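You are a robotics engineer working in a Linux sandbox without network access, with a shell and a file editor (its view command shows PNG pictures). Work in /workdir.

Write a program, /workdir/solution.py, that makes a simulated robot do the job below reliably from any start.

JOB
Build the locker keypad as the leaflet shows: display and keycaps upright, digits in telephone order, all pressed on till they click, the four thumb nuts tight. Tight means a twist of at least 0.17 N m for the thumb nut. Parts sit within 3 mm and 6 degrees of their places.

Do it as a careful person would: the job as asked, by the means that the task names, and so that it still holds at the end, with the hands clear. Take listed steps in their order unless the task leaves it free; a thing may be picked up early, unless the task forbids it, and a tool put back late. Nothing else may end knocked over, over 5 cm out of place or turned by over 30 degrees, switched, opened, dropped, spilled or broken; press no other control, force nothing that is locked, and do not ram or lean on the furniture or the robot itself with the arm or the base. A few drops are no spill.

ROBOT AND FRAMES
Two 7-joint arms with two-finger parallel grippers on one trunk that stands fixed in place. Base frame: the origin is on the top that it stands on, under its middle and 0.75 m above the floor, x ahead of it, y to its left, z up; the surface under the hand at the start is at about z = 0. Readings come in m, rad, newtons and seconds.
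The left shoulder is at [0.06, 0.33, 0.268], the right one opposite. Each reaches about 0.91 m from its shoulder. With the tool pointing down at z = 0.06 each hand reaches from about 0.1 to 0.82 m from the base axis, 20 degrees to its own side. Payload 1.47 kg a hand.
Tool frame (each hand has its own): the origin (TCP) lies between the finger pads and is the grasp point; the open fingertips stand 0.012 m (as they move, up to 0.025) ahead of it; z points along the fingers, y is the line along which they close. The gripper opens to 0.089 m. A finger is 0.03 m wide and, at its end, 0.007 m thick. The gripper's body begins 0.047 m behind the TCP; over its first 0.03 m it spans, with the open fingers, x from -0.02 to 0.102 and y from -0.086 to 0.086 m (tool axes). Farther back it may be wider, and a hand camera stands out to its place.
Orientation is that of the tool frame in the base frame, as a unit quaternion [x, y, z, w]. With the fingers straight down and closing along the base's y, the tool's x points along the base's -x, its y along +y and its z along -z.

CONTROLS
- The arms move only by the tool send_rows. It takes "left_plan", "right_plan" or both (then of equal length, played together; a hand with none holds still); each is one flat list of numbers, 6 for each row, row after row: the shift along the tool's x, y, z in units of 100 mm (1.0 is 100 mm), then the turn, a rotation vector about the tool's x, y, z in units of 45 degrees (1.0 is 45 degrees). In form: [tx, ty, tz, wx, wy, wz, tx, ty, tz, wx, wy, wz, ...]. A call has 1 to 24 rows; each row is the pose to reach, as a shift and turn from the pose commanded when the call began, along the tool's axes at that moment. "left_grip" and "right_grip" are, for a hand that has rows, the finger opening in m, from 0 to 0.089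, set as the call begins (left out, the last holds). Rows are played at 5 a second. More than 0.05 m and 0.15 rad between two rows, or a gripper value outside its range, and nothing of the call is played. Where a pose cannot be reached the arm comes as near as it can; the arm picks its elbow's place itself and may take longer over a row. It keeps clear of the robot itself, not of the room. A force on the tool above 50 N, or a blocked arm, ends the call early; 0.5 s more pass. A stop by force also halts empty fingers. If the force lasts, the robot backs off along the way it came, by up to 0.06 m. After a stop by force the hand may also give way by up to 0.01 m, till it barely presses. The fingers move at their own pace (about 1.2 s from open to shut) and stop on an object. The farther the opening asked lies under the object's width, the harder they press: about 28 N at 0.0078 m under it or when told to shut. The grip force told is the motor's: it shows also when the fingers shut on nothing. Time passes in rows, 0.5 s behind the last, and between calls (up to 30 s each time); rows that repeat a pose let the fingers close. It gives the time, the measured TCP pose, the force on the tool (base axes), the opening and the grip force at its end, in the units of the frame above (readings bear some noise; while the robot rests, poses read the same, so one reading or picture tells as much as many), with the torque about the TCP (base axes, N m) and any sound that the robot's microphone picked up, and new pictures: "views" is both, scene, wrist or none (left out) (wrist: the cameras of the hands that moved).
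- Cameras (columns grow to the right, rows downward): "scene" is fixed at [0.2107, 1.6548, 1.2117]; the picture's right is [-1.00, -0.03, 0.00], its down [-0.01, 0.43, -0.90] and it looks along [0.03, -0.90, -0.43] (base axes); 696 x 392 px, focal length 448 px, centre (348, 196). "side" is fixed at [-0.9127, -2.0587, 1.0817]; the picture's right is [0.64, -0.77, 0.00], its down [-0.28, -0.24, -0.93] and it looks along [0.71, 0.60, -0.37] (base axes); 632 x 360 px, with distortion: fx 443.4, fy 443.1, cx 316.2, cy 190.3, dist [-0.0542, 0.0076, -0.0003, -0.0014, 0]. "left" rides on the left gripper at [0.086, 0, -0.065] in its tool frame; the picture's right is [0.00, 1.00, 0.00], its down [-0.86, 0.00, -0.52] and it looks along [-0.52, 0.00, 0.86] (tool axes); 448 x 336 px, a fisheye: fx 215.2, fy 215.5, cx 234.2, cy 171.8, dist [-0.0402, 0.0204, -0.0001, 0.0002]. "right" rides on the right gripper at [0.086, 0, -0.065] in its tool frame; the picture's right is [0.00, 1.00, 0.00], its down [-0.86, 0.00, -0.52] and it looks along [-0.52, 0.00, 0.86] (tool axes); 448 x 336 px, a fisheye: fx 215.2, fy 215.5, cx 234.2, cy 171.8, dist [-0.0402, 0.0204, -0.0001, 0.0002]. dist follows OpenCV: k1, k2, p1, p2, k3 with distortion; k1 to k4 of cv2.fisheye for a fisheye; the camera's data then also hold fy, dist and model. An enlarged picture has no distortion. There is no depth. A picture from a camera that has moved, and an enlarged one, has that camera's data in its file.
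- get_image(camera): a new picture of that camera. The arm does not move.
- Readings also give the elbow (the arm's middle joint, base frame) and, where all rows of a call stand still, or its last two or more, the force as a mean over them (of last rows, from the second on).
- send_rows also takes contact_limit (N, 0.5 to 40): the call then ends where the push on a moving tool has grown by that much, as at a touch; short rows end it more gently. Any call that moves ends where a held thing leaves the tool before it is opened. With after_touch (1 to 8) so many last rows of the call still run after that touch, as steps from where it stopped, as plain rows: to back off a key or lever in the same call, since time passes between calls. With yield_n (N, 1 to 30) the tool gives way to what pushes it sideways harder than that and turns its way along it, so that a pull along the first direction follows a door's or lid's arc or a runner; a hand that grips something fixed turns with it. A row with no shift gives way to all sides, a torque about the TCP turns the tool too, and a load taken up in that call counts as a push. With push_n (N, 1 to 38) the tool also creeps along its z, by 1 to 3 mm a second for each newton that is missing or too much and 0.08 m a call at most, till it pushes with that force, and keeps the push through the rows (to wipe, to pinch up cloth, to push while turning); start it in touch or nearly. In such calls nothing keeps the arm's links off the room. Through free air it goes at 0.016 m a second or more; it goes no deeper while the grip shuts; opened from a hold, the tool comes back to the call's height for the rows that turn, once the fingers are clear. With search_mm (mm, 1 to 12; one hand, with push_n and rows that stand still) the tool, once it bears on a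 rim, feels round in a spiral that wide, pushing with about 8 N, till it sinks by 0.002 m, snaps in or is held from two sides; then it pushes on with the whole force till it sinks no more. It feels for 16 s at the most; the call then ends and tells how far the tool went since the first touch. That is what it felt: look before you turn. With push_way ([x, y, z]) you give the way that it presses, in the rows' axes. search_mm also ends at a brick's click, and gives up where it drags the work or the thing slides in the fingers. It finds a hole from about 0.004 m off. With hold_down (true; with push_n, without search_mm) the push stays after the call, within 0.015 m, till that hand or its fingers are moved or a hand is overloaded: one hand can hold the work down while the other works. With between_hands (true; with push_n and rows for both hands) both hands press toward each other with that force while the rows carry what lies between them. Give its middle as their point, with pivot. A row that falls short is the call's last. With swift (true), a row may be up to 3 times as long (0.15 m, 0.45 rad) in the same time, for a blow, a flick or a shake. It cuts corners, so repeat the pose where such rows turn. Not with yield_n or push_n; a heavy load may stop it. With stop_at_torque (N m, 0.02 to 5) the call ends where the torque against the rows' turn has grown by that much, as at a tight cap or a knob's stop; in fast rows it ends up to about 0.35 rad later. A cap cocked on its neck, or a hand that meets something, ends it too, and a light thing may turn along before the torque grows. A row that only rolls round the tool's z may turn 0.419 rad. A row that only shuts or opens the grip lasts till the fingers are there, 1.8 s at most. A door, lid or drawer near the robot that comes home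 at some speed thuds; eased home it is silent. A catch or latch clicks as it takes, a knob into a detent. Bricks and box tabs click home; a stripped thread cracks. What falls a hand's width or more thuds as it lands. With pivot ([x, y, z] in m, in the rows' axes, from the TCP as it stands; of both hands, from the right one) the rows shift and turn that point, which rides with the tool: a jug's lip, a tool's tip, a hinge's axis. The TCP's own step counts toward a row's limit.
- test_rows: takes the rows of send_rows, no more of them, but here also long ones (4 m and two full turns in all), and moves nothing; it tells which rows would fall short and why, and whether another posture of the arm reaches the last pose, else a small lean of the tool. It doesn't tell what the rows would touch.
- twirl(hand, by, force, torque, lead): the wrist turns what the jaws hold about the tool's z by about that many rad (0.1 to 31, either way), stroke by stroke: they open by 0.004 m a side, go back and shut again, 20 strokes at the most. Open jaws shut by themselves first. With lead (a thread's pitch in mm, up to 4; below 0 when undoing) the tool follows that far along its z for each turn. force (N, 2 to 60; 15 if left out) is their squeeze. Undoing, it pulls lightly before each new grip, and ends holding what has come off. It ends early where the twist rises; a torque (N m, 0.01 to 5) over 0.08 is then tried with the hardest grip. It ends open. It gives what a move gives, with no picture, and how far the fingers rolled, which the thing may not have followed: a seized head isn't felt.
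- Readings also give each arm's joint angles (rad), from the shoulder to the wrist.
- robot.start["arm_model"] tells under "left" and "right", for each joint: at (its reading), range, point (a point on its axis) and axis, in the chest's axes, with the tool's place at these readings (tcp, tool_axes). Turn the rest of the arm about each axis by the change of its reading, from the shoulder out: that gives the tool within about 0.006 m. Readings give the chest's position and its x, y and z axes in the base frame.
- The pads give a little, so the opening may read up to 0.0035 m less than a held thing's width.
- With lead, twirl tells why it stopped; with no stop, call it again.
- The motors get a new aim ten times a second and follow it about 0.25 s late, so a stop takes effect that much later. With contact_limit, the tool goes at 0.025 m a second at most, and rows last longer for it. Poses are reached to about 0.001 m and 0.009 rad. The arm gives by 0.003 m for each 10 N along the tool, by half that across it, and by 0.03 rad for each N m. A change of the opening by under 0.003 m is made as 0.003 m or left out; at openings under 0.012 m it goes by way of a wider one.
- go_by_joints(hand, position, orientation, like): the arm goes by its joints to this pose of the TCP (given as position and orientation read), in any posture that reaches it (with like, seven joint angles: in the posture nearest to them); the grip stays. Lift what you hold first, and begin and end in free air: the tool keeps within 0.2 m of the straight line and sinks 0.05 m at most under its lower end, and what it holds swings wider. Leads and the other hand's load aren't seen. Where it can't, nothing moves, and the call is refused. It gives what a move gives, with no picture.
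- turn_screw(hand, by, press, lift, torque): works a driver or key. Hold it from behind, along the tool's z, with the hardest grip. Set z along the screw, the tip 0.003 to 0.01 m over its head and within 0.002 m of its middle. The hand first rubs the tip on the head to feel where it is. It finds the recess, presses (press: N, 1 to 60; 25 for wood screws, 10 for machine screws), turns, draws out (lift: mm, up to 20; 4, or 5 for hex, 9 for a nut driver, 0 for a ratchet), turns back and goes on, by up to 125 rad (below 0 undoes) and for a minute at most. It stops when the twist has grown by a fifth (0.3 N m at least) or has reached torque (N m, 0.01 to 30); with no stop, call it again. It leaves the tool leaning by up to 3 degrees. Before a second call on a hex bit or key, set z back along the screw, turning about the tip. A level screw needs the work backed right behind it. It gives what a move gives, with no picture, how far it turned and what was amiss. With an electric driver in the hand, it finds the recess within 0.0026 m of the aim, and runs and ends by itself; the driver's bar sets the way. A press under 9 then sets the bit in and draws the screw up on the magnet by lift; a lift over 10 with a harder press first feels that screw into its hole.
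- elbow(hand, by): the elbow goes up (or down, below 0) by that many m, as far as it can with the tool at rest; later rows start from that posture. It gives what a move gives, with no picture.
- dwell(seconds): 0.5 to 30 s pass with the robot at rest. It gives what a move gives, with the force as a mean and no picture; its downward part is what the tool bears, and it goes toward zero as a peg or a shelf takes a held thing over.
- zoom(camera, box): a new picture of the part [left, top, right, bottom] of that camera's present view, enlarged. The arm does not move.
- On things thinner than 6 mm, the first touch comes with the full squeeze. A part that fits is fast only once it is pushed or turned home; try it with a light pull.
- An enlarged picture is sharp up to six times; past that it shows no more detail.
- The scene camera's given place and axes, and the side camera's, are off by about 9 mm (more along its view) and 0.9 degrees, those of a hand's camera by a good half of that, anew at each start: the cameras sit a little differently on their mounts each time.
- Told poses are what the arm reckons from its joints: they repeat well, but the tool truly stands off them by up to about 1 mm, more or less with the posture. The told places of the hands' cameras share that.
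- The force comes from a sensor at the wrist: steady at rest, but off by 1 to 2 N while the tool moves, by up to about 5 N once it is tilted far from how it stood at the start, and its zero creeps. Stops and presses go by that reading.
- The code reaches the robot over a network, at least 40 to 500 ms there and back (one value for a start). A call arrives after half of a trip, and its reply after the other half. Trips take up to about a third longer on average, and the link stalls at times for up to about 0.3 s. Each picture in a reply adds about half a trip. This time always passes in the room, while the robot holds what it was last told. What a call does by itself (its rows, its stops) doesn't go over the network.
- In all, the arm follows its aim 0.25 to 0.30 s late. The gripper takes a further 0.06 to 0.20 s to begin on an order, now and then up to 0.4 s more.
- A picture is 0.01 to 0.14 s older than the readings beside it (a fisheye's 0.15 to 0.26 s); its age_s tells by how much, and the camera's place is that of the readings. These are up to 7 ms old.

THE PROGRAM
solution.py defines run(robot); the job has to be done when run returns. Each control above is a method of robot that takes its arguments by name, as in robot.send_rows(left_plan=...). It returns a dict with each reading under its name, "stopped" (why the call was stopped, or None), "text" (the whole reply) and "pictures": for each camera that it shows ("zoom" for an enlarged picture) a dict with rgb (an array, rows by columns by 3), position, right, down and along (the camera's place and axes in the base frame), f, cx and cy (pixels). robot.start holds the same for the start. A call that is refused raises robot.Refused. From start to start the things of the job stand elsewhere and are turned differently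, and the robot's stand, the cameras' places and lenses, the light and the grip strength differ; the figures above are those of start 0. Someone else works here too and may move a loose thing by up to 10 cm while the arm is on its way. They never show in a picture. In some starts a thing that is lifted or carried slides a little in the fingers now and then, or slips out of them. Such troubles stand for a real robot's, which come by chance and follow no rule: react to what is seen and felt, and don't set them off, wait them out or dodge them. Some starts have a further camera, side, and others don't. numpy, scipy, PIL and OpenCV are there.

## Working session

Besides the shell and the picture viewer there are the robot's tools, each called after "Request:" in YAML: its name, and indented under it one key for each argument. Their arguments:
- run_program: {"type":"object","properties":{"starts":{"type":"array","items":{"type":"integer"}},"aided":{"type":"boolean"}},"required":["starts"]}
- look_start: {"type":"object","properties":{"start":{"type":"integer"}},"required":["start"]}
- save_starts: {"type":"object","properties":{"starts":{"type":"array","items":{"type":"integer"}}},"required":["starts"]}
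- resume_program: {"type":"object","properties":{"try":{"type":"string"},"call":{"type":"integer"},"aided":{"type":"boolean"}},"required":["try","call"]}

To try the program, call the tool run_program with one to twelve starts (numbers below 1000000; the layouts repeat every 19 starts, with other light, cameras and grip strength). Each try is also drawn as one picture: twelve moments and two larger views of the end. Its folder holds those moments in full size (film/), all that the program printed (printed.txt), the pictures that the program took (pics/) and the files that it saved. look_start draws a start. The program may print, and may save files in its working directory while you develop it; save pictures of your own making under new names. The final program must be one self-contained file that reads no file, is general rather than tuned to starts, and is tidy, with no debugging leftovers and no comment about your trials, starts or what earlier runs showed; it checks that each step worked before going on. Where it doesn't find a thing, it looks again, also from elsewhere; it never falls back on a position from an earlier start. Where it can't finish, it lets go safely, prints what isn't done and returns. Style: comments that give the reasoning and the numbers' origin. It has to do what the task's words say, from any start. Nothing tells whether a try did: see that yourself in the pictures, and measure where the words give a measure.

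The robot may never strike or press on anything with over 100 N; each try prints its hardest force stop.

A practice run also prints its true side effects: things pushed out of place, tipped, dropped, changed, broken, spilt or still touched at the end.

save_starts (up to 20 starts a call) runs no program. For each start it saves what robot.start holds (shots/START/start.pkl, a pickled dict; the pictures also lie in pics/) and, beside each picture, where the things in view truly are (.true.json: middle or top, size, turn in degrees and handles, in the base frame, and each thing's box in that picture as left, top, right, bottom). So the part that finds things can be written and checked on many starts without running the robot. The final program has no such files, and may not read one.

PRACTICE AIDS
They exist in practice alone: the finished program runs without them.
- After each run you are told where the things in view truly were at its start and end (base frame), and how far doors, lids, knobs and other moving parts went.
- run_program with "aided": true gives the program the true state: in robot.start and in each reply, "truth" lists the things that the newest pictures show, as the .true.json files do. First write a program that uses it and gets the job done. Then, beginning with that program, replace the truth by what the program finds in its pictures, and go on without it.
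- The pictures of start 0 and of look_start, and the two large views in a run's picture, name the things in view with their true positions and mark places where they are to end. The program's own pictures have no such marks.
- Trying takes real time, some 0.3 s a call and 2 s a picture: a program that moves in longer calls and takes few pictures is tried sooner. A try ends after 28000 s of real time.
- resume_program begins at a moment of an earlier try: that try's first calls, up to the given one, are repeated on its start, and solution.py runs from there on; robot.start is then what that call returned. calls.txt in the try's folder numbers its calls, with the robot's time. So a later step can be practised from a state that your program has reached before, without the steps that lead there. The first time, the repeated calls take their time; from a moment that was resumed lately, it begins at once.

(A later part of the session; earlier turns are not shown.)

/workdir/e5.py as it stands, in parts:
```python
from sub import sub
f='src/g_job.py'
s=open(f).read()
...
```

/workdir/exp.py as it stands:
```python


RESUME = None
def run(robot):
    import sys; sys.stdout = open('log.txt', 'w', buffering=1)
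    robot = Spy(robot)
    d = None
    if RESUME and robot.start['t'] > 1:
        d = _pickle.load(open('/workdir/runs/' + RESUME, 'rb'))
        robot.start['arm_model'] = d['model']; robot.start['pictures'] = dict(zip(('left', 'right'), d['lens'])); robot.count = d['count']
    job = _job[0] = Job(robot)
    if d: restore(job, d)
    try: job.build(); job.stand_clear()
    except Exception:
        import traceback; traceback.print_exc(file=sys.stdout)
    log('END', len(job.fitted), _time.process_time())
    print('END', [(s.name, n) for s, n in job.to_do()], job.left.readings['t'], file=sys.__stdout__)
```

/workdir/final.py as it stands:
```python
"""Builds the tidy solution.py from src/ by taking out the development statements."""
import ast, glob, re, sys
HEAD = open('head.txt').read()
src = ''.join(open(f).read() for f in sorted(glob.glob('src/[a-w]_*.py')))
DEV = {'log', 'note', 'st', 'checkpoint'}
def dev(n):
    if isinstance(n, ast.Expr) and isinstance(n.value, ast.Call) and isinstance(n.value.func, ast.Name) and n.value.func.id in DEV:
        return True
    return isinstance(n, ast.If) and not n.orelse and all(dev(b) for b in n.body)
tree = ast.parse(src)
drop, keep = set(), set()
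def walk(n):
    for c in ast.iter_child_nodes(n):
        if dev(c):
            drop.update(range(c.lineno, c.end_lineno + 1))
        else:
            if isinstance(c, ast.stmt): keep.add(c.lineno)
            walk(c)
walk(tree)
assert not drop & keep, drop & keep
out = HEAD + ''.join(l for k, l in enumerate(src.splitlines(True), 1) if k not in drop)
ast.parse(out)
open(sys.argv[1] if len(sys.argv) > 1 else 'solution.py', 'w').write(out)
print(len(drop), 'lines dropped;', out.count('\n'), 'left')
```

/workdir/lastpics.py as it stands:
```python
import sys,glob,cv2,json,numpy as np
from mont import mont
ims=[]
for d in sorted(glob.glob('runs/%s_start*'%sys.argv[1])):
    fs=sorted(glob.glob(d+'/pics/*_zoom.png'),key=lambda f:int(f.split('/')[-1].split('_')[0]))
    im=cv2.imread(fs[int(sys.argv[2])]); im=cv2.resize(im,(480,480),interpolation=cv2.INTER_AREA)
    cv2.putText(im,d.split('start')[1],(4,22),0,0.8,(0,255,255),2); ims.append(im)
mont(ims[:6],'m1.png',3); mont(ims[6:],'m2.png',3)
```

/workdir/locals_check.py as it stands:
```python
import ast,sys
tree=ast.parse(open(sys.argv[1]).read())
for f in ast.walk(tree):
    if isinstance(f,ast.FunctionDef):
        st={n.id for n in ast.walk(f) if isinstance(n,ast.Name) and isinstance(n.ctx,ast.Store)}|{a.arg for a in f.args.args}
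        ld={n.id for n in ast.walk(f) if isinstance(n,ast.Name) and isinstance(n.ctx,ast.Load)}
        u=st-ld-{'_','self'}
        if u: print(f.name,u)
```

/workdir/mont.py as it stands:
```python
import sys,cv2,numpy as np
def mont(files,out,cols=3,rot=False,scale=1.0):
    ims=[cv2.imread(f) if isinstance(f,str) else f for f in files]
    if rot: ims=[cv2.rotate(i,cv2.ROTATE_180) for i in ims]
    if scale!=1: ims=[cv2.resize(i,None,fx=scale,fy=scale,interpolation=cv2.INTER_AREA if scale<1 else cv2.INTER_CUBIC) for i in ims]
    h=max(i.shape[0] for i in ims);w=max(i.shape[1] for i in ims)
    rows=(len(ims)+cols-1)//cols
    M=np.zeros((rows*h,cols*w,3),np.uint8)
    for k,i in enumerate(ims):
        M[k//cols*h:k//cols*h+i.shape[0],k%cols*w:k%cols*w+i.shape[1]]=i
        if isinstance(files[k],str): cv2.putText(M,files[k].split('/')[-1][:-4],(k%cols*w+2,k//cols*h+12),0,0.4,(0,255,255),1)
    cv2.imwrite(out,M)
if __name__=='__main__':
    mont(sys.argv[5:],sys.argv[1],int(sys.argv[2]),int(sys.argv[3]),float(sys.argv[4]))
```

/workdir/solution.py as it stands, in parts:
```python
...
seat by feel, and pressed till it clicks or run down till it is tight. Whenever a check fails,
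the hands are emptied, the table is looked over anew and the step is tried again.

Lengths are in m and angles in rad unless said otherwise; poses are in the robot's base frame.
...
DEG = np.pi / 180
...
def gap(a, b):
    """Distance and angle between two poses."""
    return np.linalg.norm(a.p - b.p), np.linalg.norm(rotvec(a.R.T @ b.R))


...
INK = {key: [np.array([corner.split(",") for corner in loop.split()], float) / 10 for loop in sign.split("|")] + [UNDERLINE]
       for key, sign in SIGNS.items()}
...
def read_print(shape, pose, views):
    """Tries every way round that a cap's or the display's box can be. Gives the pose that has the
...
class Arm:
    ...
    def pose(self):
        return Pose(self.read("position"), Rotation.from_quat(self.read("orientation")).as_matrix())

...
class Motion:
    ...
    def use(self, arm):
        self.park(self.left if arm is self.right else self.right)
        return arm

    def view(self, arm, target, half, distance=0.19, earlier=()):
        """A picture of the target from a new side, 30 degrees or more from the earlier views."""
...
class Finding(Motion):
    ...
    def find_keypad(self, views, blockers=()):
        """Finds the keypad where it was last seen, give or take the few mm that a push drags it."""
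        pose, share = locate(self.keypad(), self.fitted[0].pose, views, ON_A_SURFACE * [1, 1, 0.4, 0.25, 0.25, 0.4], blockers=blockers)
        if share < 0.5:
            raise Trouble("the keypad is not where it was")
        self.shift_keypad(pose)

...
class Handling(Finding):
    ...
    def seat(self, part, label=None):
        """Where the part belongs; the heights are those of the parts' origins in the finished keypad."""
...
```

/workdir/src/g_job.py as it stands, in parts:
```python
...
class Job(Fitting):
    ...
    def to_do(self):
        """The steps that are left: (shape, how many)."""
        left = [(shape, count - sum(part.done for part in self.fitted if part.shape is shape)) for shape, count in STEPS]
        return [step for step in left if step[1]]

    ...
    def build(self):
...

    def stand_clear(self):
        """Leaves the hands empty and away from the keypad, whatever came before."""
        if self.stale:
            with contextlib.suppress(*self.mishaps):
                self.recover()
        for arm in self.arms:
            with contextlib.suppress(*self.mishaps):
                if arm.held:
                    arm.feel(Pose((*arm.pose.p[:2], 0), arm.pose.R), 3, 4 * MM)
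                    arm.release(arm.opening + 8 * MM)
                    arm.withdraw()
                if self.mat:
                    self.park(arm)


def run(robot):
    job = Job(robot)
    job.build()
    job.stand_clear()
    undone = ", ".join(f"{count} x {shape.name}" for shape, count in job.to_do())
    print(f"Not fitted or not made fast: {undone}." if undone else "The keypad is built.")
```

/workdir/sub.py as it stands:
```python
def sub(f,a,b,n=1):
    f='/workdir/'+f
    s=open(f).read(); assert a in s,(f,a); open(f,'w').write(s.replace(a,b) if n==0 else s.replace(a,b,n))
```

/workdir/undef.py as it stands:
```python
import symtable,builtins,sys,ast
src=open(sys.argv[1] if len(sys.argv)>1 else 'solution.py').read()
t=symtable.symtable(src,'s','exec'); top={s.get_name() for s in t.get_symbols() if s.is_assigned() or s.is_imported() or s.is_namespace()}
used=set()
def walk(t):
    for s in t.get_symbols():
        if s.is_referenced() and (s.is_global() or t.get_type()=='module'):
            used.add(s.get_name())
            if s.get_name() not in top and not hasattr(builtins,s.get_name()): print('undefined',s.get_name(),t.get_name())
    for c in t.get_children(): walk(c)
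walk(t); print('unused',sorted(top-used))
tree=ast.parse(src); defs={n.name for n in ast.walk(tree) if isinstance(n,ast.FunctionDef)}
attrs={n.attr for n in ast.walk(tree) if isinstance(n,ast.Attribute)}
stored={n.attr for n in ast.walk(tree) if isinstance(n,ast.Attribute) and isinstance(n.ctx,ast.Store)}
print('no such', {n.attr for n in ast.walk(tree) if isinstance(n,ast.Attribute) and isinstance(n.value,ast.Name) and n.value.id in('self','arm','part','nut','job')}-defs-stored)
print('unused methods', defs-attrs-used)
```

```bash
cd /workdir && python3 - <<'EOF'
from sub import sub
sub('src/g_job.py', '''    def stand_clear(self):''', '''    def inspect(self):
        """A last look at the keypad, from up to four sides against glare and the fingers. Gives the
        labels of the prints that were not seen upright on their seats."""
        def reads_right(part):
            upright, label, correlation = read_print(part.shape, part.pose, views[-1:])
            log('inspect', part.label, label, round(correlation, 2))
            return label == part.label and correlation > 0.35 and gap(upright, part.pose)[1] < 45 * DEG

        parts, views = [part for part in self.fitted if part.label in INK], []
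        with contextlib.suppress(*self.mishaps):
            arm = self.use(self.left if self.fitted[0].pose.p[1] > 0 else self.right)
            while parts and len(views) < 4:
                views.append(self.view(arm, np.mean([part.pose.p for part in parts], 0), 0.15, earlier=views))
                self.find_keypad(views)
                parts = [part for part in parts if not reads_right(part)]
        return [part.label for part in parts]

    def stand_clear(self):''')
sub('src/g_job.py', '''    job.build()
    job.stand_clear()
    undone = ", ".join(f"{count} x {shape.name}" for shape, count in job.to_do())
    print(f"Not fitted or not made fast: {undone}." if undone else "The keypad is built.")
''', '''    job.build()
    undone = [f"{count} x {shape.name}" for shape, count in job.to_do()]
    unread = [] if undone else job.inspect()
    job.stand_clear()
    if undone:
        print(f"Not fitted or not made fast: {', '.join(undone)}.")
    elif unread:
        print(f"All is fitted, but these prints were not seen upright on their seats: {', '.join(unread)}.")
    else:
        print("The keypad is built.")
''')
sub('exp.py', "try: job.build(); job.stand_clear()", "try: job.build(); job.to_do() or log('UNREAD', job.inspect()); job.stand_clear()")
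sub('head.txt', "the hands are emptied, the table is looked over anew and the step is tried again.\n", "the hands are emptied, the table is looked over anew and the step is tried again. At the end\nevery print is read once more on its seat.\n")
EOF
python3 final.py && python3 undef.py && python3 locals_check.py solution.py; tail -52 solution.py; cp solution.py old/final_041.py
```

```text
38 lines dropped; 1924 left
unused ['UNDERLINE', 'run']
no such set()
unused methods {'__matmul__', 'reads_right', 'merit', 'match', 'run', 'to_go', 'matches'}
        failures = 0
        while self.to_do() and failures < TRIES:
            try:
                self.advance(*self.to_do()[0])
                failures = 0
            except self.mishaps as mishap:
                print(f"Looking anew, as {mishap}.")
                self.stale, failures = True, failures + 1

    def inspect(self):
        """A last look at the keypad, from up to four sides against glare and the fingers. Gives the
        labels of the prints that were not seen upright on their seats."""
        def reads_right(part):
            upright, label, correlation = read_print(part.shape, part.pose, views[-1:])
            return label == part.label and correlation > 0.35 and gap(upright, part.pose)[1] < 45 * DEG

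        parts, views = [part for part in self.fitted if part.label in INK], []
        with contextlib.suppress(*self.mishaps):
            arm = self.use(self.left if self.fitted[0].pose.p[1] > 0 else self.right)
            while parts and len(views) < 4:
                views.append(self.view(arm, np.mean([part.pose.p for part in parts], 0), 0.15, earlier=views))
                self.find_keypad(views)
                parts = [part for part in parts if not reads_right(part)]
        return [part.label for part in parts]

    def stand_clear(self):
        """Leaves the hands empty and away from the keypad, whatever came before."""
        if self.stale:
            with contextlib.suppress(*self.mishaps):
                self.recover()
        for arm in self.arms:
            with contextlib.suppress(*self.mishaps):
                if arm.held:
                    arm.feel(Pose((*arm.pose.p[:2], 0), arm.pose.R), 3, 4 * MM)
                    arm.release(arm.opening + 8 * MM)
                    arm.withdraw()
                if self.mat:
                    self.park(arm)


def run(robot):
    job = Job(robot)
    job.build()
    undone = [f"{count} x {shape.name}" for shape, count in job.to_do()]
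    unread = [] if undone else job.inspect()
    job.stand_clear()
    if undone:
        print(f"Not fitted or not made fast: {', '.join(undone)}.")
    elif unread:
        print(f"All is fitted, but these prints were not seen upright on their seats: {', '.join(unread)}.")
    else:
        print("The keypad is built.")
```

Request:
run_program:
  starts: [122,125,126,128,129,130,131,136,139,142,146,151]

```text
start 122: the program ran to its end; ended at 1681 s after 852 calls; force stops 0; side effects: none; picture: runs/041_start122/film.png
truly, at the start (base frame, m): grey keypad housing middle [0.345, 0.215, 0.032], turned 94.0 degrees; green circuit board middle [0.36, -0.01, 0.025], turned -90.0 degrees; front plate middle [0.37, 0.415, 0.035], turned -90.0 degrees; display middle [0.402, 0.582, 0.021], turned -152.0 degrees; thumb nut middle [0.167, 0.55, 0.008], turned -5.0 degrees; thumb nut middle [0.173, 0.477, 0.008], turned -44.0 degrees; thumb nut middle [0.259, 0.534, 0.02], turned -19.0 degrees; thumb nut middle [0.249, 0.61, 0.02], turned -144.0 degrees; one keycap middle [0.396, -0.184, 0.02], turned -85.0 degrees; two keycap middle [0.196, -0.286, 0.008], turned 7.0 degrees; three keycap middle [0.464, -0.125, 0.02], turned -87.0 degrees; four keycap middle [0.318, -0.179, 0.02], turned -64.0 degrees; five keycap middle [0.54, -0.153, 0.02], turned -166.0 degrees; six keycap middle [0.32, -0.113, 0.02], turned 166.0 degrees; seven keycap middle [0.18, -0.133, 0.008], turned -107.0 degrees; eight keycap middle [0.529, -0.087, 0.02], turned 136.0 degrees
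truly, at the end (base frame, m): grey keypad housing middle [0.338, 0.21, 0.032], turned 95.0 degrees; green circuit board middle [0.345, 0.21, 0.037], turned 95.0 degrees; front plate middle [0.347, 0.21, 0.053], turned 95.0 degrees; display middle [0.252, 0.202, 0.035], turned 95.0 degrees; thumb nut middle [0.204, 0.265, 0.048], turned -178.0 degrees; thumb nut middle [0.477, 0.288, 0.048], turned 72.0 degrees; thumb nut middle [0.215, 0.134, 0.048], turned -27.0 degrees; thumb nut middle [0.488, 0.157, 0.048], turned -24.0 degrees; one keycap middle [0.309, 0.163, 0.051], turned 95.0 degrees; two keycap middle [0.306, 0.207, 0.051], turned 95.0 degrees; three keycap middle [0.302, 0.251, 0.051], turned 95.0 degrees; four keycap middle [0.353, 0.167, 0.051], turned 95.0 degrees; five keycap middle [0.349, 0.211, 0.051], turned 95.0 degrees; six keycap middle [0.346, 0.254, 0.051], turned 95.0 degrees; seven keycap middle [0.397, 0.17, 0.051], turned 95.0 degrees; eight keycap middle [0.393, 0.214, 0.051], turned 95.0 degrees
Looking anew, as the keycap is not rightly in the fingers.
The keypad is built.

start 125: the program ran to its end; ended at 1498 s after 804 calls; force stops 0; side effects: none; picture: runs/041_start125/film.png
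truly, at the start (base frame, m): grey keypad housing middle [0.37, 0.08, 0.032], turned -90.0 degrees; green circuit board middle [0.36, -0.11, 0.025], turned -90.0 degrees; front plate middle [0.37, 0.315, 0.035], turned -90.0 degrees; display middle [0.521, 0.477, 0.021], turned 21.0 degrees; thumb nut middle [0.157, 0.525, 0.008], turned 94.0 degrees; thumb nut middle [0.21, 0.431, 0.02], turned -153.0 degrees; thumb nut middle [0.296, 0.546, 0.008], turned 144.0 degrees; thumb nut middle [0.325, 0.449, 0.02], turned 116.0 degrees; one keycap middle [0.557, -0.281, 0.02], turned 25.0 degrees; two keycap middle [0.184, -0.208, 0.015], turned -137.0 degrees; three keycap middle [0.509, -0.173, 0.02], turned -177.0 degrees; four keycap middle [0.205, -0.274, 0.02], turned -157.0 degrees; five keycap middle [0.5, -0.365, 0.02], turned -172.0 degrees; six keycap middle [0.257, -0.326, 0.02], turned -80.0 degrees; seven keycap middle [0.321, -0.305, 0.02], turned -144.0 degrees; eight keycap middle [0.403, -0.39, 0.008], turned 117.0 degrees
truly, at the end (base frame, m): grey keypad housing middle [0.365, 0.082, 0.032], turned -90.0 degrees; green circuit board middle [0.356, 0.081, 0.037], turned -90.0 degrees; front plate middle [0.356, 0.082, 0.053], turned -90.0 degrees; display middle [0.45, 0.082, 0.035], turned -90.0 degrees; thumb nut middle [0.22, 0.015, 0.048], turned -76.0 degrees; thumb nut middle [0.219, 0.147, 0.048], turned 102.0 degrees; thumb nut middle [0.494, 0.017, 0.048], turned 87.0 degrees; thumb nut middle [0.493, 0.149, 0.048], turned -86.0 degrees; one keycap middle [0.396, 0.125, 0.051], turned -90.0 degrees; two keycap middle [0.396, 0.081, 0.051], turned -90.0 degrees; three keycap middle [0.396, 0.037, 0.051], turned -90.0 degrees; four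 keycap middle [0.352, 0.125, 0.051], turned -90.0 degrees; five keycap middle [0.352, 0.081, 0.051], turned -90.0 degrees; six keycap middle [0.352, 0.037, 0.051], turned -90.0 degrees; seven keycap middle [0.308, 0.125, 0.051], turned -89.0 degrees; eight keycap middle [0.308, 0.081, 0.051], turned -90.0 degrees
The keypad is built.

start 126: the program ran to its end; ended at 1189 s after 578 calls; force stops 0; side effects: none; picture: runs/041_start126/film.png
truly, at the start (base frame, m): grey keypad housing middle [0.37, 0.18, 0.032], turned -90.0 degrees; green circuit board middle [0.36, -0.01, 0.025], turned -90.0 degrees; front plate middle [0.37, 0.415, 0.035], turned -90.0 degrees; display middle [0.513, 0.644, 0.018], turned 117.0 degrees; thumb nut middle [0.177, 0.36, 0.008], turned 25.0 degrees; thumb nut middle [0.17, 0.61, 0.008], turned -118.0 degrees; thumb nut middle [0.184, 0.453, 0.008], turned -22.0 degrees; thumb nut middle [0.281, 0.595, 0.02], turned 66.0 degrees; one keycap middle [0.465, -0.121, 0.02], turned -48.0 degrees; two keycap middle [0.188, -0.059, 0.015], turned 93.0 degrees; three keycap middle [0.57, -0.063, 0.02], turned 147.0 degrees; four keycap middle [0.282, -0.195, 0.02], turned -6.0 degrees; five keycap middle [0.474, -0.289, 0.008], turned 94.0 degrees; six keycap middle [0.169, 0.13, 0.008], turned 94.0 degrees; seven keycap middle [0.264, -0.135, 0.02], turned -41.0 degrees; eight keycap middle [0.517, -0.129, 0.02], turned 115.0 degrees
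truly, at the end (base frame, m): grey keypad housing middle [0.37, 0.181, 0.032], turned -90.0 degrees; green circuit board middle [0.362, 0.18, 0.037], turned -90.0 degrees; front plate middle [0.362, 0.18, 0.053], turned -90.0 degrees; display middle [0.456, 0.18, 0.035], turned -91.0 degrees; thumb nut middle [0.225, 0.114, 0.048], turned -30.0 degrees; thumb nut middle [0.257, 0.084, 0.026], turned -43.0 degrees; thumb nut middle [0.499, 0.115, 0.048], turned -176.0 degrees; thumb nut middle [0.499, 0.247, 0.048], turned 167.0 degrees; one keycap middle [0.465, -0.121, 0.02], turned -48.0 degrees; two keycap middle [0.188, -0.059, 0.015], turned 93.0 degrees; three keycap middle [0.57, -0.063, 0.02], turned 147.0 degrees; four keycap middle [0.282, -0.195, 0.02], turned -6.0 degrees; five keycap middle [0.474, -0.289, 0.008], turned 94.0 degrees; six keycap middle [0.169, 0.13, 0.008], turned 94.0 degrees; seven keycap middle [0.264, -0.135, 0.02], turned -41.0 degrees; eight keycap middle [0.517, -0.129, 0.02], turned 115.0 degrees
Looking anew, as the left arm was stopped in row 10 (left hand): the held thing left the tool; the commanded pose is now the measured one.
Looking anew, as the left arm has no way to grip the thumb nut.
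Looking anew, as the left arm has no way to grip the thumb nut.
Looking anew, as the right arm has no way to grip the thumb nut.
Looking anew, as the left arm has no way to grip the thumb nut.
Looking anew, as the left arm has no way to grip the thumb nut.
Looking anew, as the thumb nut is not where it was.
Not fitted or not made fast: 1 x thumb nut, 12 x keycap.

start 128: the program ran to its end; ended at 1570 s after 857 calls; force stops 0; side effects: none; picture: runs/041_start128/film.png
truly, at the start (base frame, m): grey keypad housing middle [0.37, -0.02, 0.032], turned -90.0 degrees; green circuit board middle [0.36, -0.21, 0.025], turned -90.0 degrees; front plate middle [0.37, 0.215, 0.035], turned -90.0 degrees; display middle [0.385, 0.432, 0.021], turned -98.0 degrees; thumb nut middle [0.166, 0.188, 0.008], turned 139.0 degrees; thumb nut middle [0.178, 0.138, 0.008], turned 119.0 degrees; thumb nut middle [0.202, 0.369, 0.02], turned 2.0 degrees; thumb nut middle [0.332, 0.344, 0.02], turned 111.0 degrees; one keycap middle [0.555, -0.35, 0.02], turned -103.0 degrees; two keycap middle [0.284, -0.391, 0.02], turned 171.0 degrees; three keycap middle [0.514, -0.446, 0.02], turned 83.0 degrees; four keycap middle [0.177, -0.419, 0.014], turned 81.0 degrees; five keycap middle [0.382, -0.316, 0.02], turned -61.0 degrees; six keycap middle [0.215, -0.319, 0.02], turned 48.0 degrees; seven keycap middle [0.328, -0.325, 0.02], turned -87.0 degrees; eight keycap middle [0.489, -0.38, 0.02], turned 79.0 degrees
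truly, at the end (base frame, m): grey keypad housing middle [0.369, -0.019, 0.032], turned -90.0 degrees; green circuit board middle [0.36, -0.019, 0.037], turned -90.0 degrees; front plate middle [0.36, -0.019, 0.053], turned -90.0 degrees; display middle [0.454, -0.02, 0.035], turned -91.0 degrees; thumb nut middle [0.223, -0.084, 0.048], turned 90.0 degrees; thumb nut middle [0.224, 0.048, 0.048], turned -144.0 degrees; thumb nut middle [0.497, -0.086, 0.048], turned -154.0 degrees; thumb nut middle [0.498, 0.046, 0.048], turned -146.0 degrees; one keycap middle [0.4, 0.024, 0.051], turned -91.0 degrees; two keycap middle [0.4, -0.02, 0.051], turned -90.0 degrees; three keycap middle [0.4, -0.064, 0.051], turned -91.0 degrees; four keycap middle [0.356, 0.025, 0.051], turned -90.0 degrees; five keycap middle [0.356, -0.019, 0.051], turned -90.0 degrees; six keycap middle [0.356, -0.063, 0.051], turned -90.0 degrees; seven keycap middle [0.312, 0.025, 0.051], turned -90.0 degrees; eight keycap middle [0.312, -0.019, 0.051], turned -90.0 degrees
Looking anew, as no loose display is to be seen.
The keypad is built.

start 129: the program ran to its end; ended at 1500 s after 834 calls; force stops 0; side effects: none; picture: runs/041_start129/film.png
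truly, at the start (base frame, m): grey keypad housing middle [0.37, -0.07, 0.032], turned -90.0 degrees; green circuit board middle [0.36, -0.26, 0.025], turned -90.0 degrees; front plate middle [0.37, 0.165, 0.035], turned -90.0 degrees; display middle [0.505, 0.362, 0.021], turned 107.0 degrees; thumb nut middle [0.19, 0.316, 0.01], turned 143.0 degrees; thumb nut middle [0.166, 0.226, 0.008], turned 163.0 degrees; thumb nut middle [0.264, 0.349, 0.02], turned -150.0 degrees; thumb nut middle [0.171, 0.377, 0.008], turned 166.0 degrees; one keycap middle [0.527, -0.467, 0.02], turned -173.0 degrees; two keycap middle [0.242, -0.362, 0.02], turned 169.0 degrees; three keycap middle [0.403, -0.47, 0.02], turned 78.0 degrees; four keycap middle [0.17, -0.438, 0.008], turned 105.0 degrees; five keycap middle [0.525, -0.317, 0.02], turned -178.0 degrees; six keycap middle [0.293, -0.374, 0.02], turned 92.0 degrees; seven keycap middle [0.19, -0.277, 0.015], turned 93.0 degrees; eight keycap middle [0.544, -0.516, 0.02], turned -119.0 degrees
truly, at the end (base frame, m): grey keypad housing middle [0.37, -0.07, 0.032], turned -90.0 degrees; green circuit board middle [0.361, -0.07, 0.037], turned -90.0 degrees; front plate middle [0.361, -0.07, 0.053], turned -90.0 degrees; display middle [0.455, -0.07, 0.035], turned -90.0 degrees; thumb nut middle [0.499, -0.135, 0.048], turned 180.0 degrees; thumb nut middle [0.225, -0.136, 0.048], turned 105.0 degrees; thumb nut middle [0.498, -0.003, 0.048], turned -87.0 degrees; thumb nut middle [0.224, -0.004, 0.048], turned 63.0 degrees; one keycap middle [0.401, -0.026, 0.051], turned -90.0 degrees; two keycap middle [0.401, -0.07, 0.051], turned -90.0 degrees; three keycap middle [0.401, -0.114, 0.051], turned -90.0 degrees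; four keycap middle [0.357, -0.026, 0.051], turned -90.0 degrees; five keycap middle [0.357, -0.07, 0.051], turned -90.0 degrees; six keycap middle [0.357, -0.114, 0.051], turned -90.0 degrees; seven keycap middle [0.313, -0.026, 0.051], turned -90.0 degrees; eight keycap middle [0.313, -0.07, 0.051], turned -90.0 degrees
The keypad is built.

start 130: the program ran to its end; ended at 1740 s after 915 calls; force stops 0; side effects: none; picture: runs/041_start130/film.png
truly, at the start (base frame, m): grey keypad housing middle [0.37, 0.18, 0.032], turned -90.0 degrees; green circuit board middle [0.36, -0.01, 0.025], turned -90.0 degrees; front plate middle [0.37, 0.415, 0.035], turned -90.0 degrees; display middle [0.485, 0.583, 0.021], turned 9.0 degrees; thumb nut middle [0.183, 0.516, 0.008], turned 128.0 degrees; thumb nut middle [0.208, 0.666, 0.008], turned 0.0 degrees; thumb nut middle [0.167, 0.446, 0.008], turned 55.0 degrees; thumb nut middle [0.267, 0.644, 0.008], turned -84.0 degrees; one keycap middle [0.444, -0.168, 0.02], turned -156.0 degrees; two keycap middle [0.235, -0.156, 0.02], turned 89.0 degrees; three keycap middle [0.559, -0.194, 0.02], turned -6.0 degrees; four keycap middle [0.169, -0.264, 0.008], turned -81.0 degrees; five keycap middle [0.404, -0.223, 0.02], turned 56.0 degrees; six keycap middle [0.186, -0.065, 0.015], turned 167.0 degrees; seven keycap middle [0.344, -0.181, 0.02], turned 32.0 degrees; eight keycap middle [0.534, -0.142, 0.02], turned -116.0 degrees
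truly, at the end (base frame, m): grey keypad housing middle [0.367, 0.173, 0.032], turned -89.0 degrees; green circuit board middle [0.359, 0.172, 0.037], turned -89.0 degrees; front plate middle [0.36, 0.173, 0.053], turned -89.0 degrees; display middle [0.453, 0.173, 0.035], turned -89.0 degrees; thumb nut middle [0.223, 0.104, 0.048], turned 38.0 degrees; thumb nut middle [0.497, 0.109, 0.048], turned 37.0 degrees; thumb nut middle [0.221, 0.236, 0.048], turned -39.0 degrees; thumb nut middle [0.495, 0.241, 0.048], turned 49.0 degrees; one keycap middle [0.398, 0.217, 0.051], turned -89.0 degrees; two keycap middle [0.399, 0.173, 0.051], turned -89.0 degrees; three keycap middle [0.399, 0.129, 0.051], turned -90.0 degrees; four keycap middle [0.354, 0.216, 0.051], turned -89.0 degrees; five keycap middle [0.355, 0.172, 0.051], turned -89.0 degrees; six keycap middle [0.355, 0.128, 0.051], turned -89.0 degrees; seven keycap middle [0.31, 0.215, 0.051], turned -89.0 degrees; eight keycap middle [0.311, 0.171, 0.051], turned -89.0 degrees
The keypad is built.

start 131: the program ran to its end; ended at 1684 s after 958 calls; force stops 0; side effects: none; picture: runs/041_start131/film.png
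truly, at the start (base frame, m): grey keypad housing middle [0.37, 0.08, 0.032], turned -90.0 degrees; green circuit board middle [0.36, -0.11, 0.025], turned -90.0 degrees; front plate middle [0.37, 0.315, 0.035], turned -90.0 degrees; display middle [0.425, 0.54, 0.019], turned 109.0 degrees; thumb nut middle [0.278, 0.545, 0.008], turned -40.0 degrees; thumb nut middle [0.206, 0.488, 0.02], turned -175.0 degrees; thumb nut middle [0.323, 0.486, 0.02], turned 135.0 degrees; thumb nut middle [0.207, 0.433, 0.02], turned 61.0 degrees; one keycap middle [0.545, -0.331, 0.02], turned -59.0 degrees; two keycap middle [0.19, -0.312, 0.015], turned -1.0 degrees; three keycap middle [0.377, -0.3, 0.02], turned -115.0 degrees; four keycap middle [0.179, -0.147, 0.008], turned 93.0 degrees; five keycap middle [0.536, -0.17, 0.02], turned 74.0 degrees; six keycap middle [0.18, -0.073, 0.014], turned -108.0 degrees; seven keycap middle [0.31, -0.266, 0.02], turned -136.0 degrees; eight keycap middle [0.478, -0.341, 0.02], turned 69.0 degrees
truly, at the end (base frame, m): grey keypad housing middle [0.369, 0.079, 0.032], turned -90.0 degrees; green circuit board middle [0.361, 0.079, 0.037], turned -90.0 degrees; front plate middle [0.361, 0.08, 0.053], turned -90.0 degrees; display middle [0.455, 0.08, 0.035], turned -90.0 degrees; thumb nut middle [0.498, 0.014, 0.048], turned -101.0 degrees; thumb nut middle [0.224, 0.013, 0.048], turned -180.0 degrees; thumb nut middle [0.498, 0.146, 0.048], turned -74.0 degrees; thumb nut middle [0.224, 0.145, 0.048], turned -69.0 degrees; one keycap middle [0.401, 0.123, 0.051], turned -89.0 degrees; two keycap middle [0.401, 0.079, 0.051], turned -90.0 degrees; three keycap middle [0.401, 0.035, 0.051], turned -90.0 degrees; four keycap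 middle [0.357, 0.123, 0.051], turned -90.0 degrees; five keycap middle [0.357, 0.079, 0.051], turned -90.0 degrees; six keycap middle [0.357, 0.035, 0.051], turned -89.0 degrees; seven keycap middle [0.313, 0.123, 0.051], turned -90.0 degrees; eight keycap middle [0.313, 0.079, 0.051], turned -89.0 degrees
Looking anew, as the front plate would not go home.
The keypad is built.

start 136: the program ran to its end; ended at 1680 s after 907 calls; force stops 0; side effects: none; picture: runs/041_start136/film.png
truly, at the start (base frame, m): grey keypad housing middle [0.37, 0.08, 0.032], turned -90.0 degrees; green circuit board middle [0.36, -0.11, 0.025], turned -90.0 degrees; front plate middle [0.37, 0.315, 0.035], turned -90.0 degrees; display middle [0.396, 0.536, 0.02], turned 63.0 degrees; thumb nut middle [0.176, 0.303, 0.008], turned -88.0 degrees; thumb nut middle [0.228, 0.461, 0.02], turned -152.0 degrees; thumb nut middle [0.179, 0.251, 0.008], turned -43.0 degrees; thumb nut middle [0.268, 0.512, 0.02], turned -156.0 degrees; one keycap middle [0.517, -0.301, 0.02], turned 34.0 degrees; two keycap middle [0.296, -0.357, 0.02], turned -76.0 degrees; three keycap middle [0.411, -0.27, 0.02], turned 112.0 degrees; four keycap middle [0.206, -0.279, 0.02], turned 83.0 degrees; five keycap middle [0.489, -0.381, 0.015], turned -1.0 degrees; six keycap middle [0.263, -0.299, 0.02], turned -34.0 degrees; seven keycap middle [0.328, -0.225, 0.02], turned -87.0 degrees; eight keycap middle [0.559, -0.208, 0.02], turned 123.0 degrees
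truly, at the end (base frame, m): grey keypad housing middle [0.365, 0.079, 0.032], turned -91.0 degrees; green circuit board middle [0.357, 0.079, 0.037], turned -91.0 degrees; front plate middle [0.357, 0.079, 0.053], turned -91.0 degrees; display middle [0.451, 0.077, 0.035], turned -91.0 degrees; thumb nut middle [0.219, 0.016, 0.048], turned -116.0 degrees; thumb nut middle [0.493, 0.011, 0.048], turned 139.0 degrees; thumb nut middle [0.222, 0.148, 0.048], turned 49.0 degrees; thumb nut middle [0.495, 0.143, 0.048], turned -47.0 degrees; one keycap middle [0.397, 0.122, 0.051], turned -91.0 degrees; two keycap middle [0.397, 0.078, 0.051], turned -91.0 degrees; three keycap middle [0.396, 0.034, 0.051], turned -91.0 degrees; four keycap middle [0.353, 0.123, 0.051], turned -91.0 degrees; five keycap middle [0.353, 0.079, 0.051], turned -91.0 degrees; six keycap middle [0.352, 0.035, 0.051], turned -91.0 degrees; seven keycap middle [0.309, 0.124, 0.051], turned -90.0 degrees; eight keycap middle [0.309, 0.08, 0.051], turned -91.0 degrees
Looking anew, as the right arm was stopped in row 4 (right hand): the held thing left the tool; the commanded pose is now the measured one.
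Looking anew, as the thumb nut is not where it was.
Looking anew, as the keycap is not rightly in the fingers.
The keypad is built.

start 139: the program ran to its end; ended at 1404 s after 823 calls; force stops 0; side effects: none; picture: runs/041_start139/film.png
truly, at the start (base frame, m): grey keypad housing middle [0.37, -0.07, 0.032], turned -90.0 degrees; green circuit board middle [0.36, -0.26, 0.025], turned -90.0 degrees; front plate middle [0.37, 0.165, 0.035], turned -90.0 degrees; display middle [0.354, 0.342, 0.021], turned -101.0 degrees; thumb nut middle [0.171, 0.215, 0.008], turned -17.0 degrees; thumb nut middle [0.235, 0.346, 0.02], turned -57.0 degrees; thumb nut middle [0.191, 0.272, 0.01], turned -20.0 degrees; thumb nut middle [0.214, 0.391, 0.01], turned 144.0 degrees; one keycap middle [0.523, -0.467, 0.02], turned -173.0 degrees; two keycap middle [0.185, -0.491, 0.014], turned -170.0 degrees; three keycap middle [0.517, -0.397, 0.02], turned -37.0 degrees; four keycap middle [0.345, -0.472, 0.02], turned -26.0 degrees; five keycap middle [0.552, -0.54, 0.008], turned -176.0 degrees; six keycap middle [0.28, -0.507, 0.02], turned 175.0 degrees; seven keycap middle [0.202, -0.262, 0.02], turned -26.0 degrees; eight keycap middle [0.419, -0.393, 0.02], turned -73.0 degrees
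truly, at the end (base frame, m): grey keypad housing middle [0.37, -0.069, 0.032], turned -90.0 degrees; green circuit board middle [0.361, -0.07, 0.037], turned -90.0 degrees; front plate middle [0.363, -0.07, 0.053], turned -90.0 degrees; display middle [0.455, -0.07, 0.035], turned -90.0 degrees; thumb nut middle [0.225, -0.135, 0.048], turned 49.0 degrees; thumb nut middle [0.499, -0.004, 0.048], turned 18.0 degrees; thumb nut middle [0.225, -0.003, 0.048], turned 57.0 degrees; thumb nut middle [0.499, -0.136, 0.048], turned 77.0 degrees; one keycap middle [0.402, -0.026, 0.051], turned -90.0 degrees; two keycap middle [0.401, -0.07, 0.051], turned -90.0 degrees; three keycap middle [0.401, -0.114, 0.051], turned -90.0 degrees; four keycap middle [0.358, -0.026, 0.051], turned -90.0 degrees; five keycap middle [0.357, -0.07, 0.051], turned -90.0 degrees; six keycap middle [0.357, -0.114, 0.051], turned -90.0 degrees; seven keycap middle [0.314, -0.026, 0.051], turned -90.0 degrees; eight keycap middle [0.313, -0.07, 0.051], turned -90.0 degrees
The keypad is built.

start 142: the program ran to its end; ended at 1775 s after 897 calls; force stops 0; side effects: none; picture: runs/041_start142/film.png
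truly, at the start (base frame, m): grey keypad housing middle [0.37, 0.08, 0.032], turned -90.0 degrees; green circuit board middle [0.36, -0.11, 0.025], turned -90.0 degrees; front plate middle [0.37, 0.315, 0.035], turned -90.0 degrees; display middle [0.516, 0.478, 0.021], turned -119.0 degrees; thumb nut middle [0.166, 0.224, 0.008], turned 170.0 degrees; thumb nut middle [0.181, 0.271, 0.008], turned -88.0 degrees; thumb nut middle [0.27, 0.523, 0.02], turned -82.0 degrees; thumb nut middle [0.19, 0.501, 0.012], turned -64.0 degrees; one keycap middle [0.542, -0.382, 0.014], turned 90.0 degrees; two keycap middle [0.174, -0.367, 0.008], turned 108.0 degrees; three keycap middle [0.557, -0.173, 0.02], turned -114.0 degrees; four keycap middle [0.256, -0.382, 0.016], turned -111.0 degrees; five keycap middle [0.47, -0.285, 0.02], turned 76.0 degrees; six keycap middle [0.165, 0.025, 0.008], turned -173.0 degrees; seven keycap middle [0.206, -0.231, 0.02], turned 160.0 degrees; eight keycap middle [0.55, -0.313, 0.02], turned -41.0 degrees
truly, at the end (base frame, m): grey keypad housing middle [0.366, 0.08, 0.032], turned -89.0 degrees; green circuit board middle [0.358, 0.079, 0.037], turned -90.0 degrees; front plate middle [0.358, 0.081, 0.053], turned -90.0 degrees; display middle [0.452, 0.08, 0.035], turned -89.0 degrees; thumb nut middle [0.221, 0.145, 0.048], turned -98.0 degrees; thumb nut middle [0.222, 0.013, 0.048], turned -11.0 degrees; thumb nut middle [0.495, 0.147, 0.048], turned 41.0 degrees; thumb nut middle [0.496, 0.015, 0.048], turned 115.0 degrees; one keycap middle [0.397, 0.123, 0.051], turned -90.0 degrees; two keycap middle [0.398, 0.079, 0.051], turned -89.0 degrees; three keycap middle [0.398, 0.035, 0.051], turned -89.0 degrees; four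 keycap middle [0.353, 0.123, 0.051], turned -89.0 degrees; five keycap middle [0.354, 0.079, 0.051], turned -89.0 degrees; six keycap middle [0.354, 0.035, 0.051], turned -89.0 degrees; seven keycap middle [0.309, 0.123, 0.051], turned -90.0 degrees; eight keycap middle [0.31, 0.079, 0.051], turned -89.0 degrees
Looking anew, as the left arm has no way to the thumb nut's seat.
Looking anew, as the left arm has no way to grip the thumb nut.
Looking anew, as the thumb nut is not rightly in the fingers.
The keypad is built.

start 146: the program ran to its end; ended at 1374 s after 784 calls; force stops 0; side effects: none; picture: runs/041_start146/film.png
truly, at the start (base frame, m): grey keypad housing middle [0.37, -0.02, 0.032], turned -90.0 degrees; green circuit board middle [0.36, -0.21, 0.025], turned -90.0 degrees; front plate middle [0.37, 0.215, 0.035], turned -90.0 degrees; display middle [0.441, 0.422, 0.021], turned 89.0 degrees; thumb nut middle [0.233, 0.445, 0.008], turned 129.0 degrees; thumb nut middle [0.162, 0.41, 0.008], turned 21.0 degrees; thumb nut middle [0.282, 0.344, 0.02], turned 177.0 degrees; thumb nut middle [0.172, 0.157, 0.008], turned 48.0 degrees; one keycap middle [0.38, -0.339, 0.02], turned -30.0 degrees; two keycap middle [0.179, -0.387, 0.008], turned -69.0 degrees; three keycap middle [0.384, -0.432, 0.02], turned -135.0 degrees; four keycap middle [0.272, -0.443, 0.02], turned 107.0 degrees; five keycap middle [0.452, -0.406, 0.02], turned -166.0 degrees; six keycap middle [0.242, -0.375, 0.02], turned -92.0 degrees; seven keycap middle [0.169, -0.124, 0.008], turned 11.0 degrees; eight keycap middle [0.518, -0.484, 0.014], turned 85.0 degrees
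truly, at the end (base frame, m): grey keypad housing middle [0.369, -0.02, 0.032], turned -90.0 degrees; green circuit board middle [0.36, -0.021, 0.037], turned -90.0 degrees; front plate middle [0.36, -0.02, 0.053], turned -90.0 degrees; display middle [0.454, -0.021, 0.035], turned -90.0 degrees; thumb nut middle [0.498, -0.086, 0.048], turned 69.0 degrees; thumb nut middle [0.224, -0.086, 0.048], turned -63.0 degrees; thumb nut middle [0.498, 0.046, 0.048], turned -90.0 degrees; thumb nut middle [0.224, 0.046, 0.048], turned 164.0 degrees; one keycap middle [0.4, 0.023, 0.051], turned -90.0 degrees; two keycap middle [0.4, -0.021, 0.051], turned -90.0 degrees; three keycap middle [0.4, -0.065, 0.051], turned -90.0 degrees; four keycap middle [0.356, 0.023, 0.051], turned -90.0 degrees; five keycap middle [0.356, -0.021, 0.051], turned -90.0 degrees; six keycap middle [0.356, -0.065, 0.051], turned -90.0 degrees; seven keycap middle [0.312, 0.023, 0.051], turned -90.0 degrees; eight keycap middle [0.312, -0.021, 0.051], turned -90.0 degrees
The keypad is built.

start 151: the program ran to its end; ended at 1537 s after 822 calls; force stops 0; side effects: none; picture: runs/041_start151/film.png
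truly, at the start (base frame, m): grey keypad housing middle [0.37, 0.18, 0.032], turned -90.0 degrees; green circuit board middle [0.36, -0.01, 0.025], turned -90.0 degrees; front plate middle [0.37, 0.415, 0.035], turned -90.0 degrees; display middle [0.566, 0.593, 0.021], turned -73.0 degrees; thumb nut middle [0.164, 0.614, 0.008], turned 103.0 degrees; thumb nut middle [0.187, 0.485, 0.008], turned -85.0 degrees; thumb nut middle [0.237, 0.584, 0.02], turned -76.0 degrees; thumb nut middle [0.187, 0.397, 0.008], turned -113.0 degrees; one keycap middle [0.462, -0.288, 0.014], turned -110.0 degrees; two keycap middle [0.344, -0.125, 0.02], turned 58.0 degrees; three keycap middle [0.552, -0.113, 0.02], turned 19.0 degrees; four keycap middle [0.255, -0.175, 0.02], turned 36.0 degrees; five keycap middle [0.515, -0.196, 0.02], turned 67.0 degrees; six keycap middle [0.337, -0.256, 0.02], turned -65.0 degrees; seven keycap middle [0.179, -0.177, 0.008], turned 102.0 degrees; eight keycap middle [0.351, -0.181, 0.02], turned 40.0 degrees
truly, at the end (base frame, m): grey keypad housing middle [0.367, 0.172, 0.032], turned -88.0 degrees; green circuit board middle [0.359, 0.171, 0.037], turned -88.0 degrees; front plate middle [0.36, 0.171, 0.053], turned -89.0 degrees; display middle [0.452, 0.174, 0.035], turned -89.0 degrees; thumb nut middle [0.224, 0.102, 0.048], turned 37.0 degrees; thumb nut middle [0.22, 0.234, 0.048], turned 117.0 degrees; thumb nut middle [0.494, 0.242, 0.048], turned 55.0 degrees; thumb nut middle [0.498, 0.11, 0.048], turned 120.0 degrees; one keycap middle [0.397, 0.216, 0.051], turned -88.0 degrees; two keycap middle [0.399, 0.172, 0.051], turned -88.0 degrees; three keycap middle [0.4, 0.128, 0.051], turned -89.0 degrees; four keycap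 middle [0.353, 0.215, 0.051], turned -89.0 degrees; five keycap middle [0.355, 0.171, 0.051], turned -88.0 degrees; six keycap middle [0.356, 0.127, 0.051], turned -88.0 degrees; seven keycap middle [0.309, 0.214, 0.051], turned -89.0 degrees; eight keycap middle [0.311, 0.17, 0.051], turned -89.0 degrees
Looking anew, as a finger met something on its way to the thumb nut.
The keypad is built.
```

```bash
cd /workdir && python3 lastpics.py 041 -1; ls runs/041_start126/pics | wc -l; for s in 122 125 128 129 130 131 136 139 142 146 151; do echo -n "$s: "; tail -12 runs/041_start$s/calls.txt | awk '{printf "%s ", $4}'; echo; done
```

```text
304
122: send_rows send_rows send_rows send_rows send_rows test_rows send_rows test_rows send_rows zoom test_rows send_rows 
125: send_rows send_rows send_rows test_rows send_rows send_rows elbow test_rows send_rows zoom test_rows send_rows 
128: send_rows send_rows send_rows test_rows send_rows zoom test_rows send_rows zoom test_rows send_rows elbow 
129: send_rows send_rows send_rows send_rows test_rows send_rows zoom test_rows send_rows zoom test_rows send_rows 
130: send_rows send_rows send_rows send_rows send_rows test_rows send_rows test_rows send_rows zoom test_rows send_rows 
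131: send_rows send_rows send_rows send_rows test_rows send_rows elbow test_rows send_rows zoom test_rows send_rows 
136: send_rows send_rows send_rows send_rows test_rows send_rows elbow test_rows send_rows zoom test_rows send_rows 
139: send_rows send_rows send_rows send_rows test_rows send_rows zoom test_rows send_rows zoom test_rows send_rows 
142: send_rows send_rows send_rows send_rows test_rows send_rows send_rows test_rows send_rows zoom test_rows send_rows 
146: send_rows send_rows send_rows send_rows send_rows send_rows test_rows send_rows zoom test_rows send_rows elbow 
151: send_rows send_rows send_rows send_rows test_rows send_rows send_rows test_rows send_rows zoom test_rows send_rows 
```

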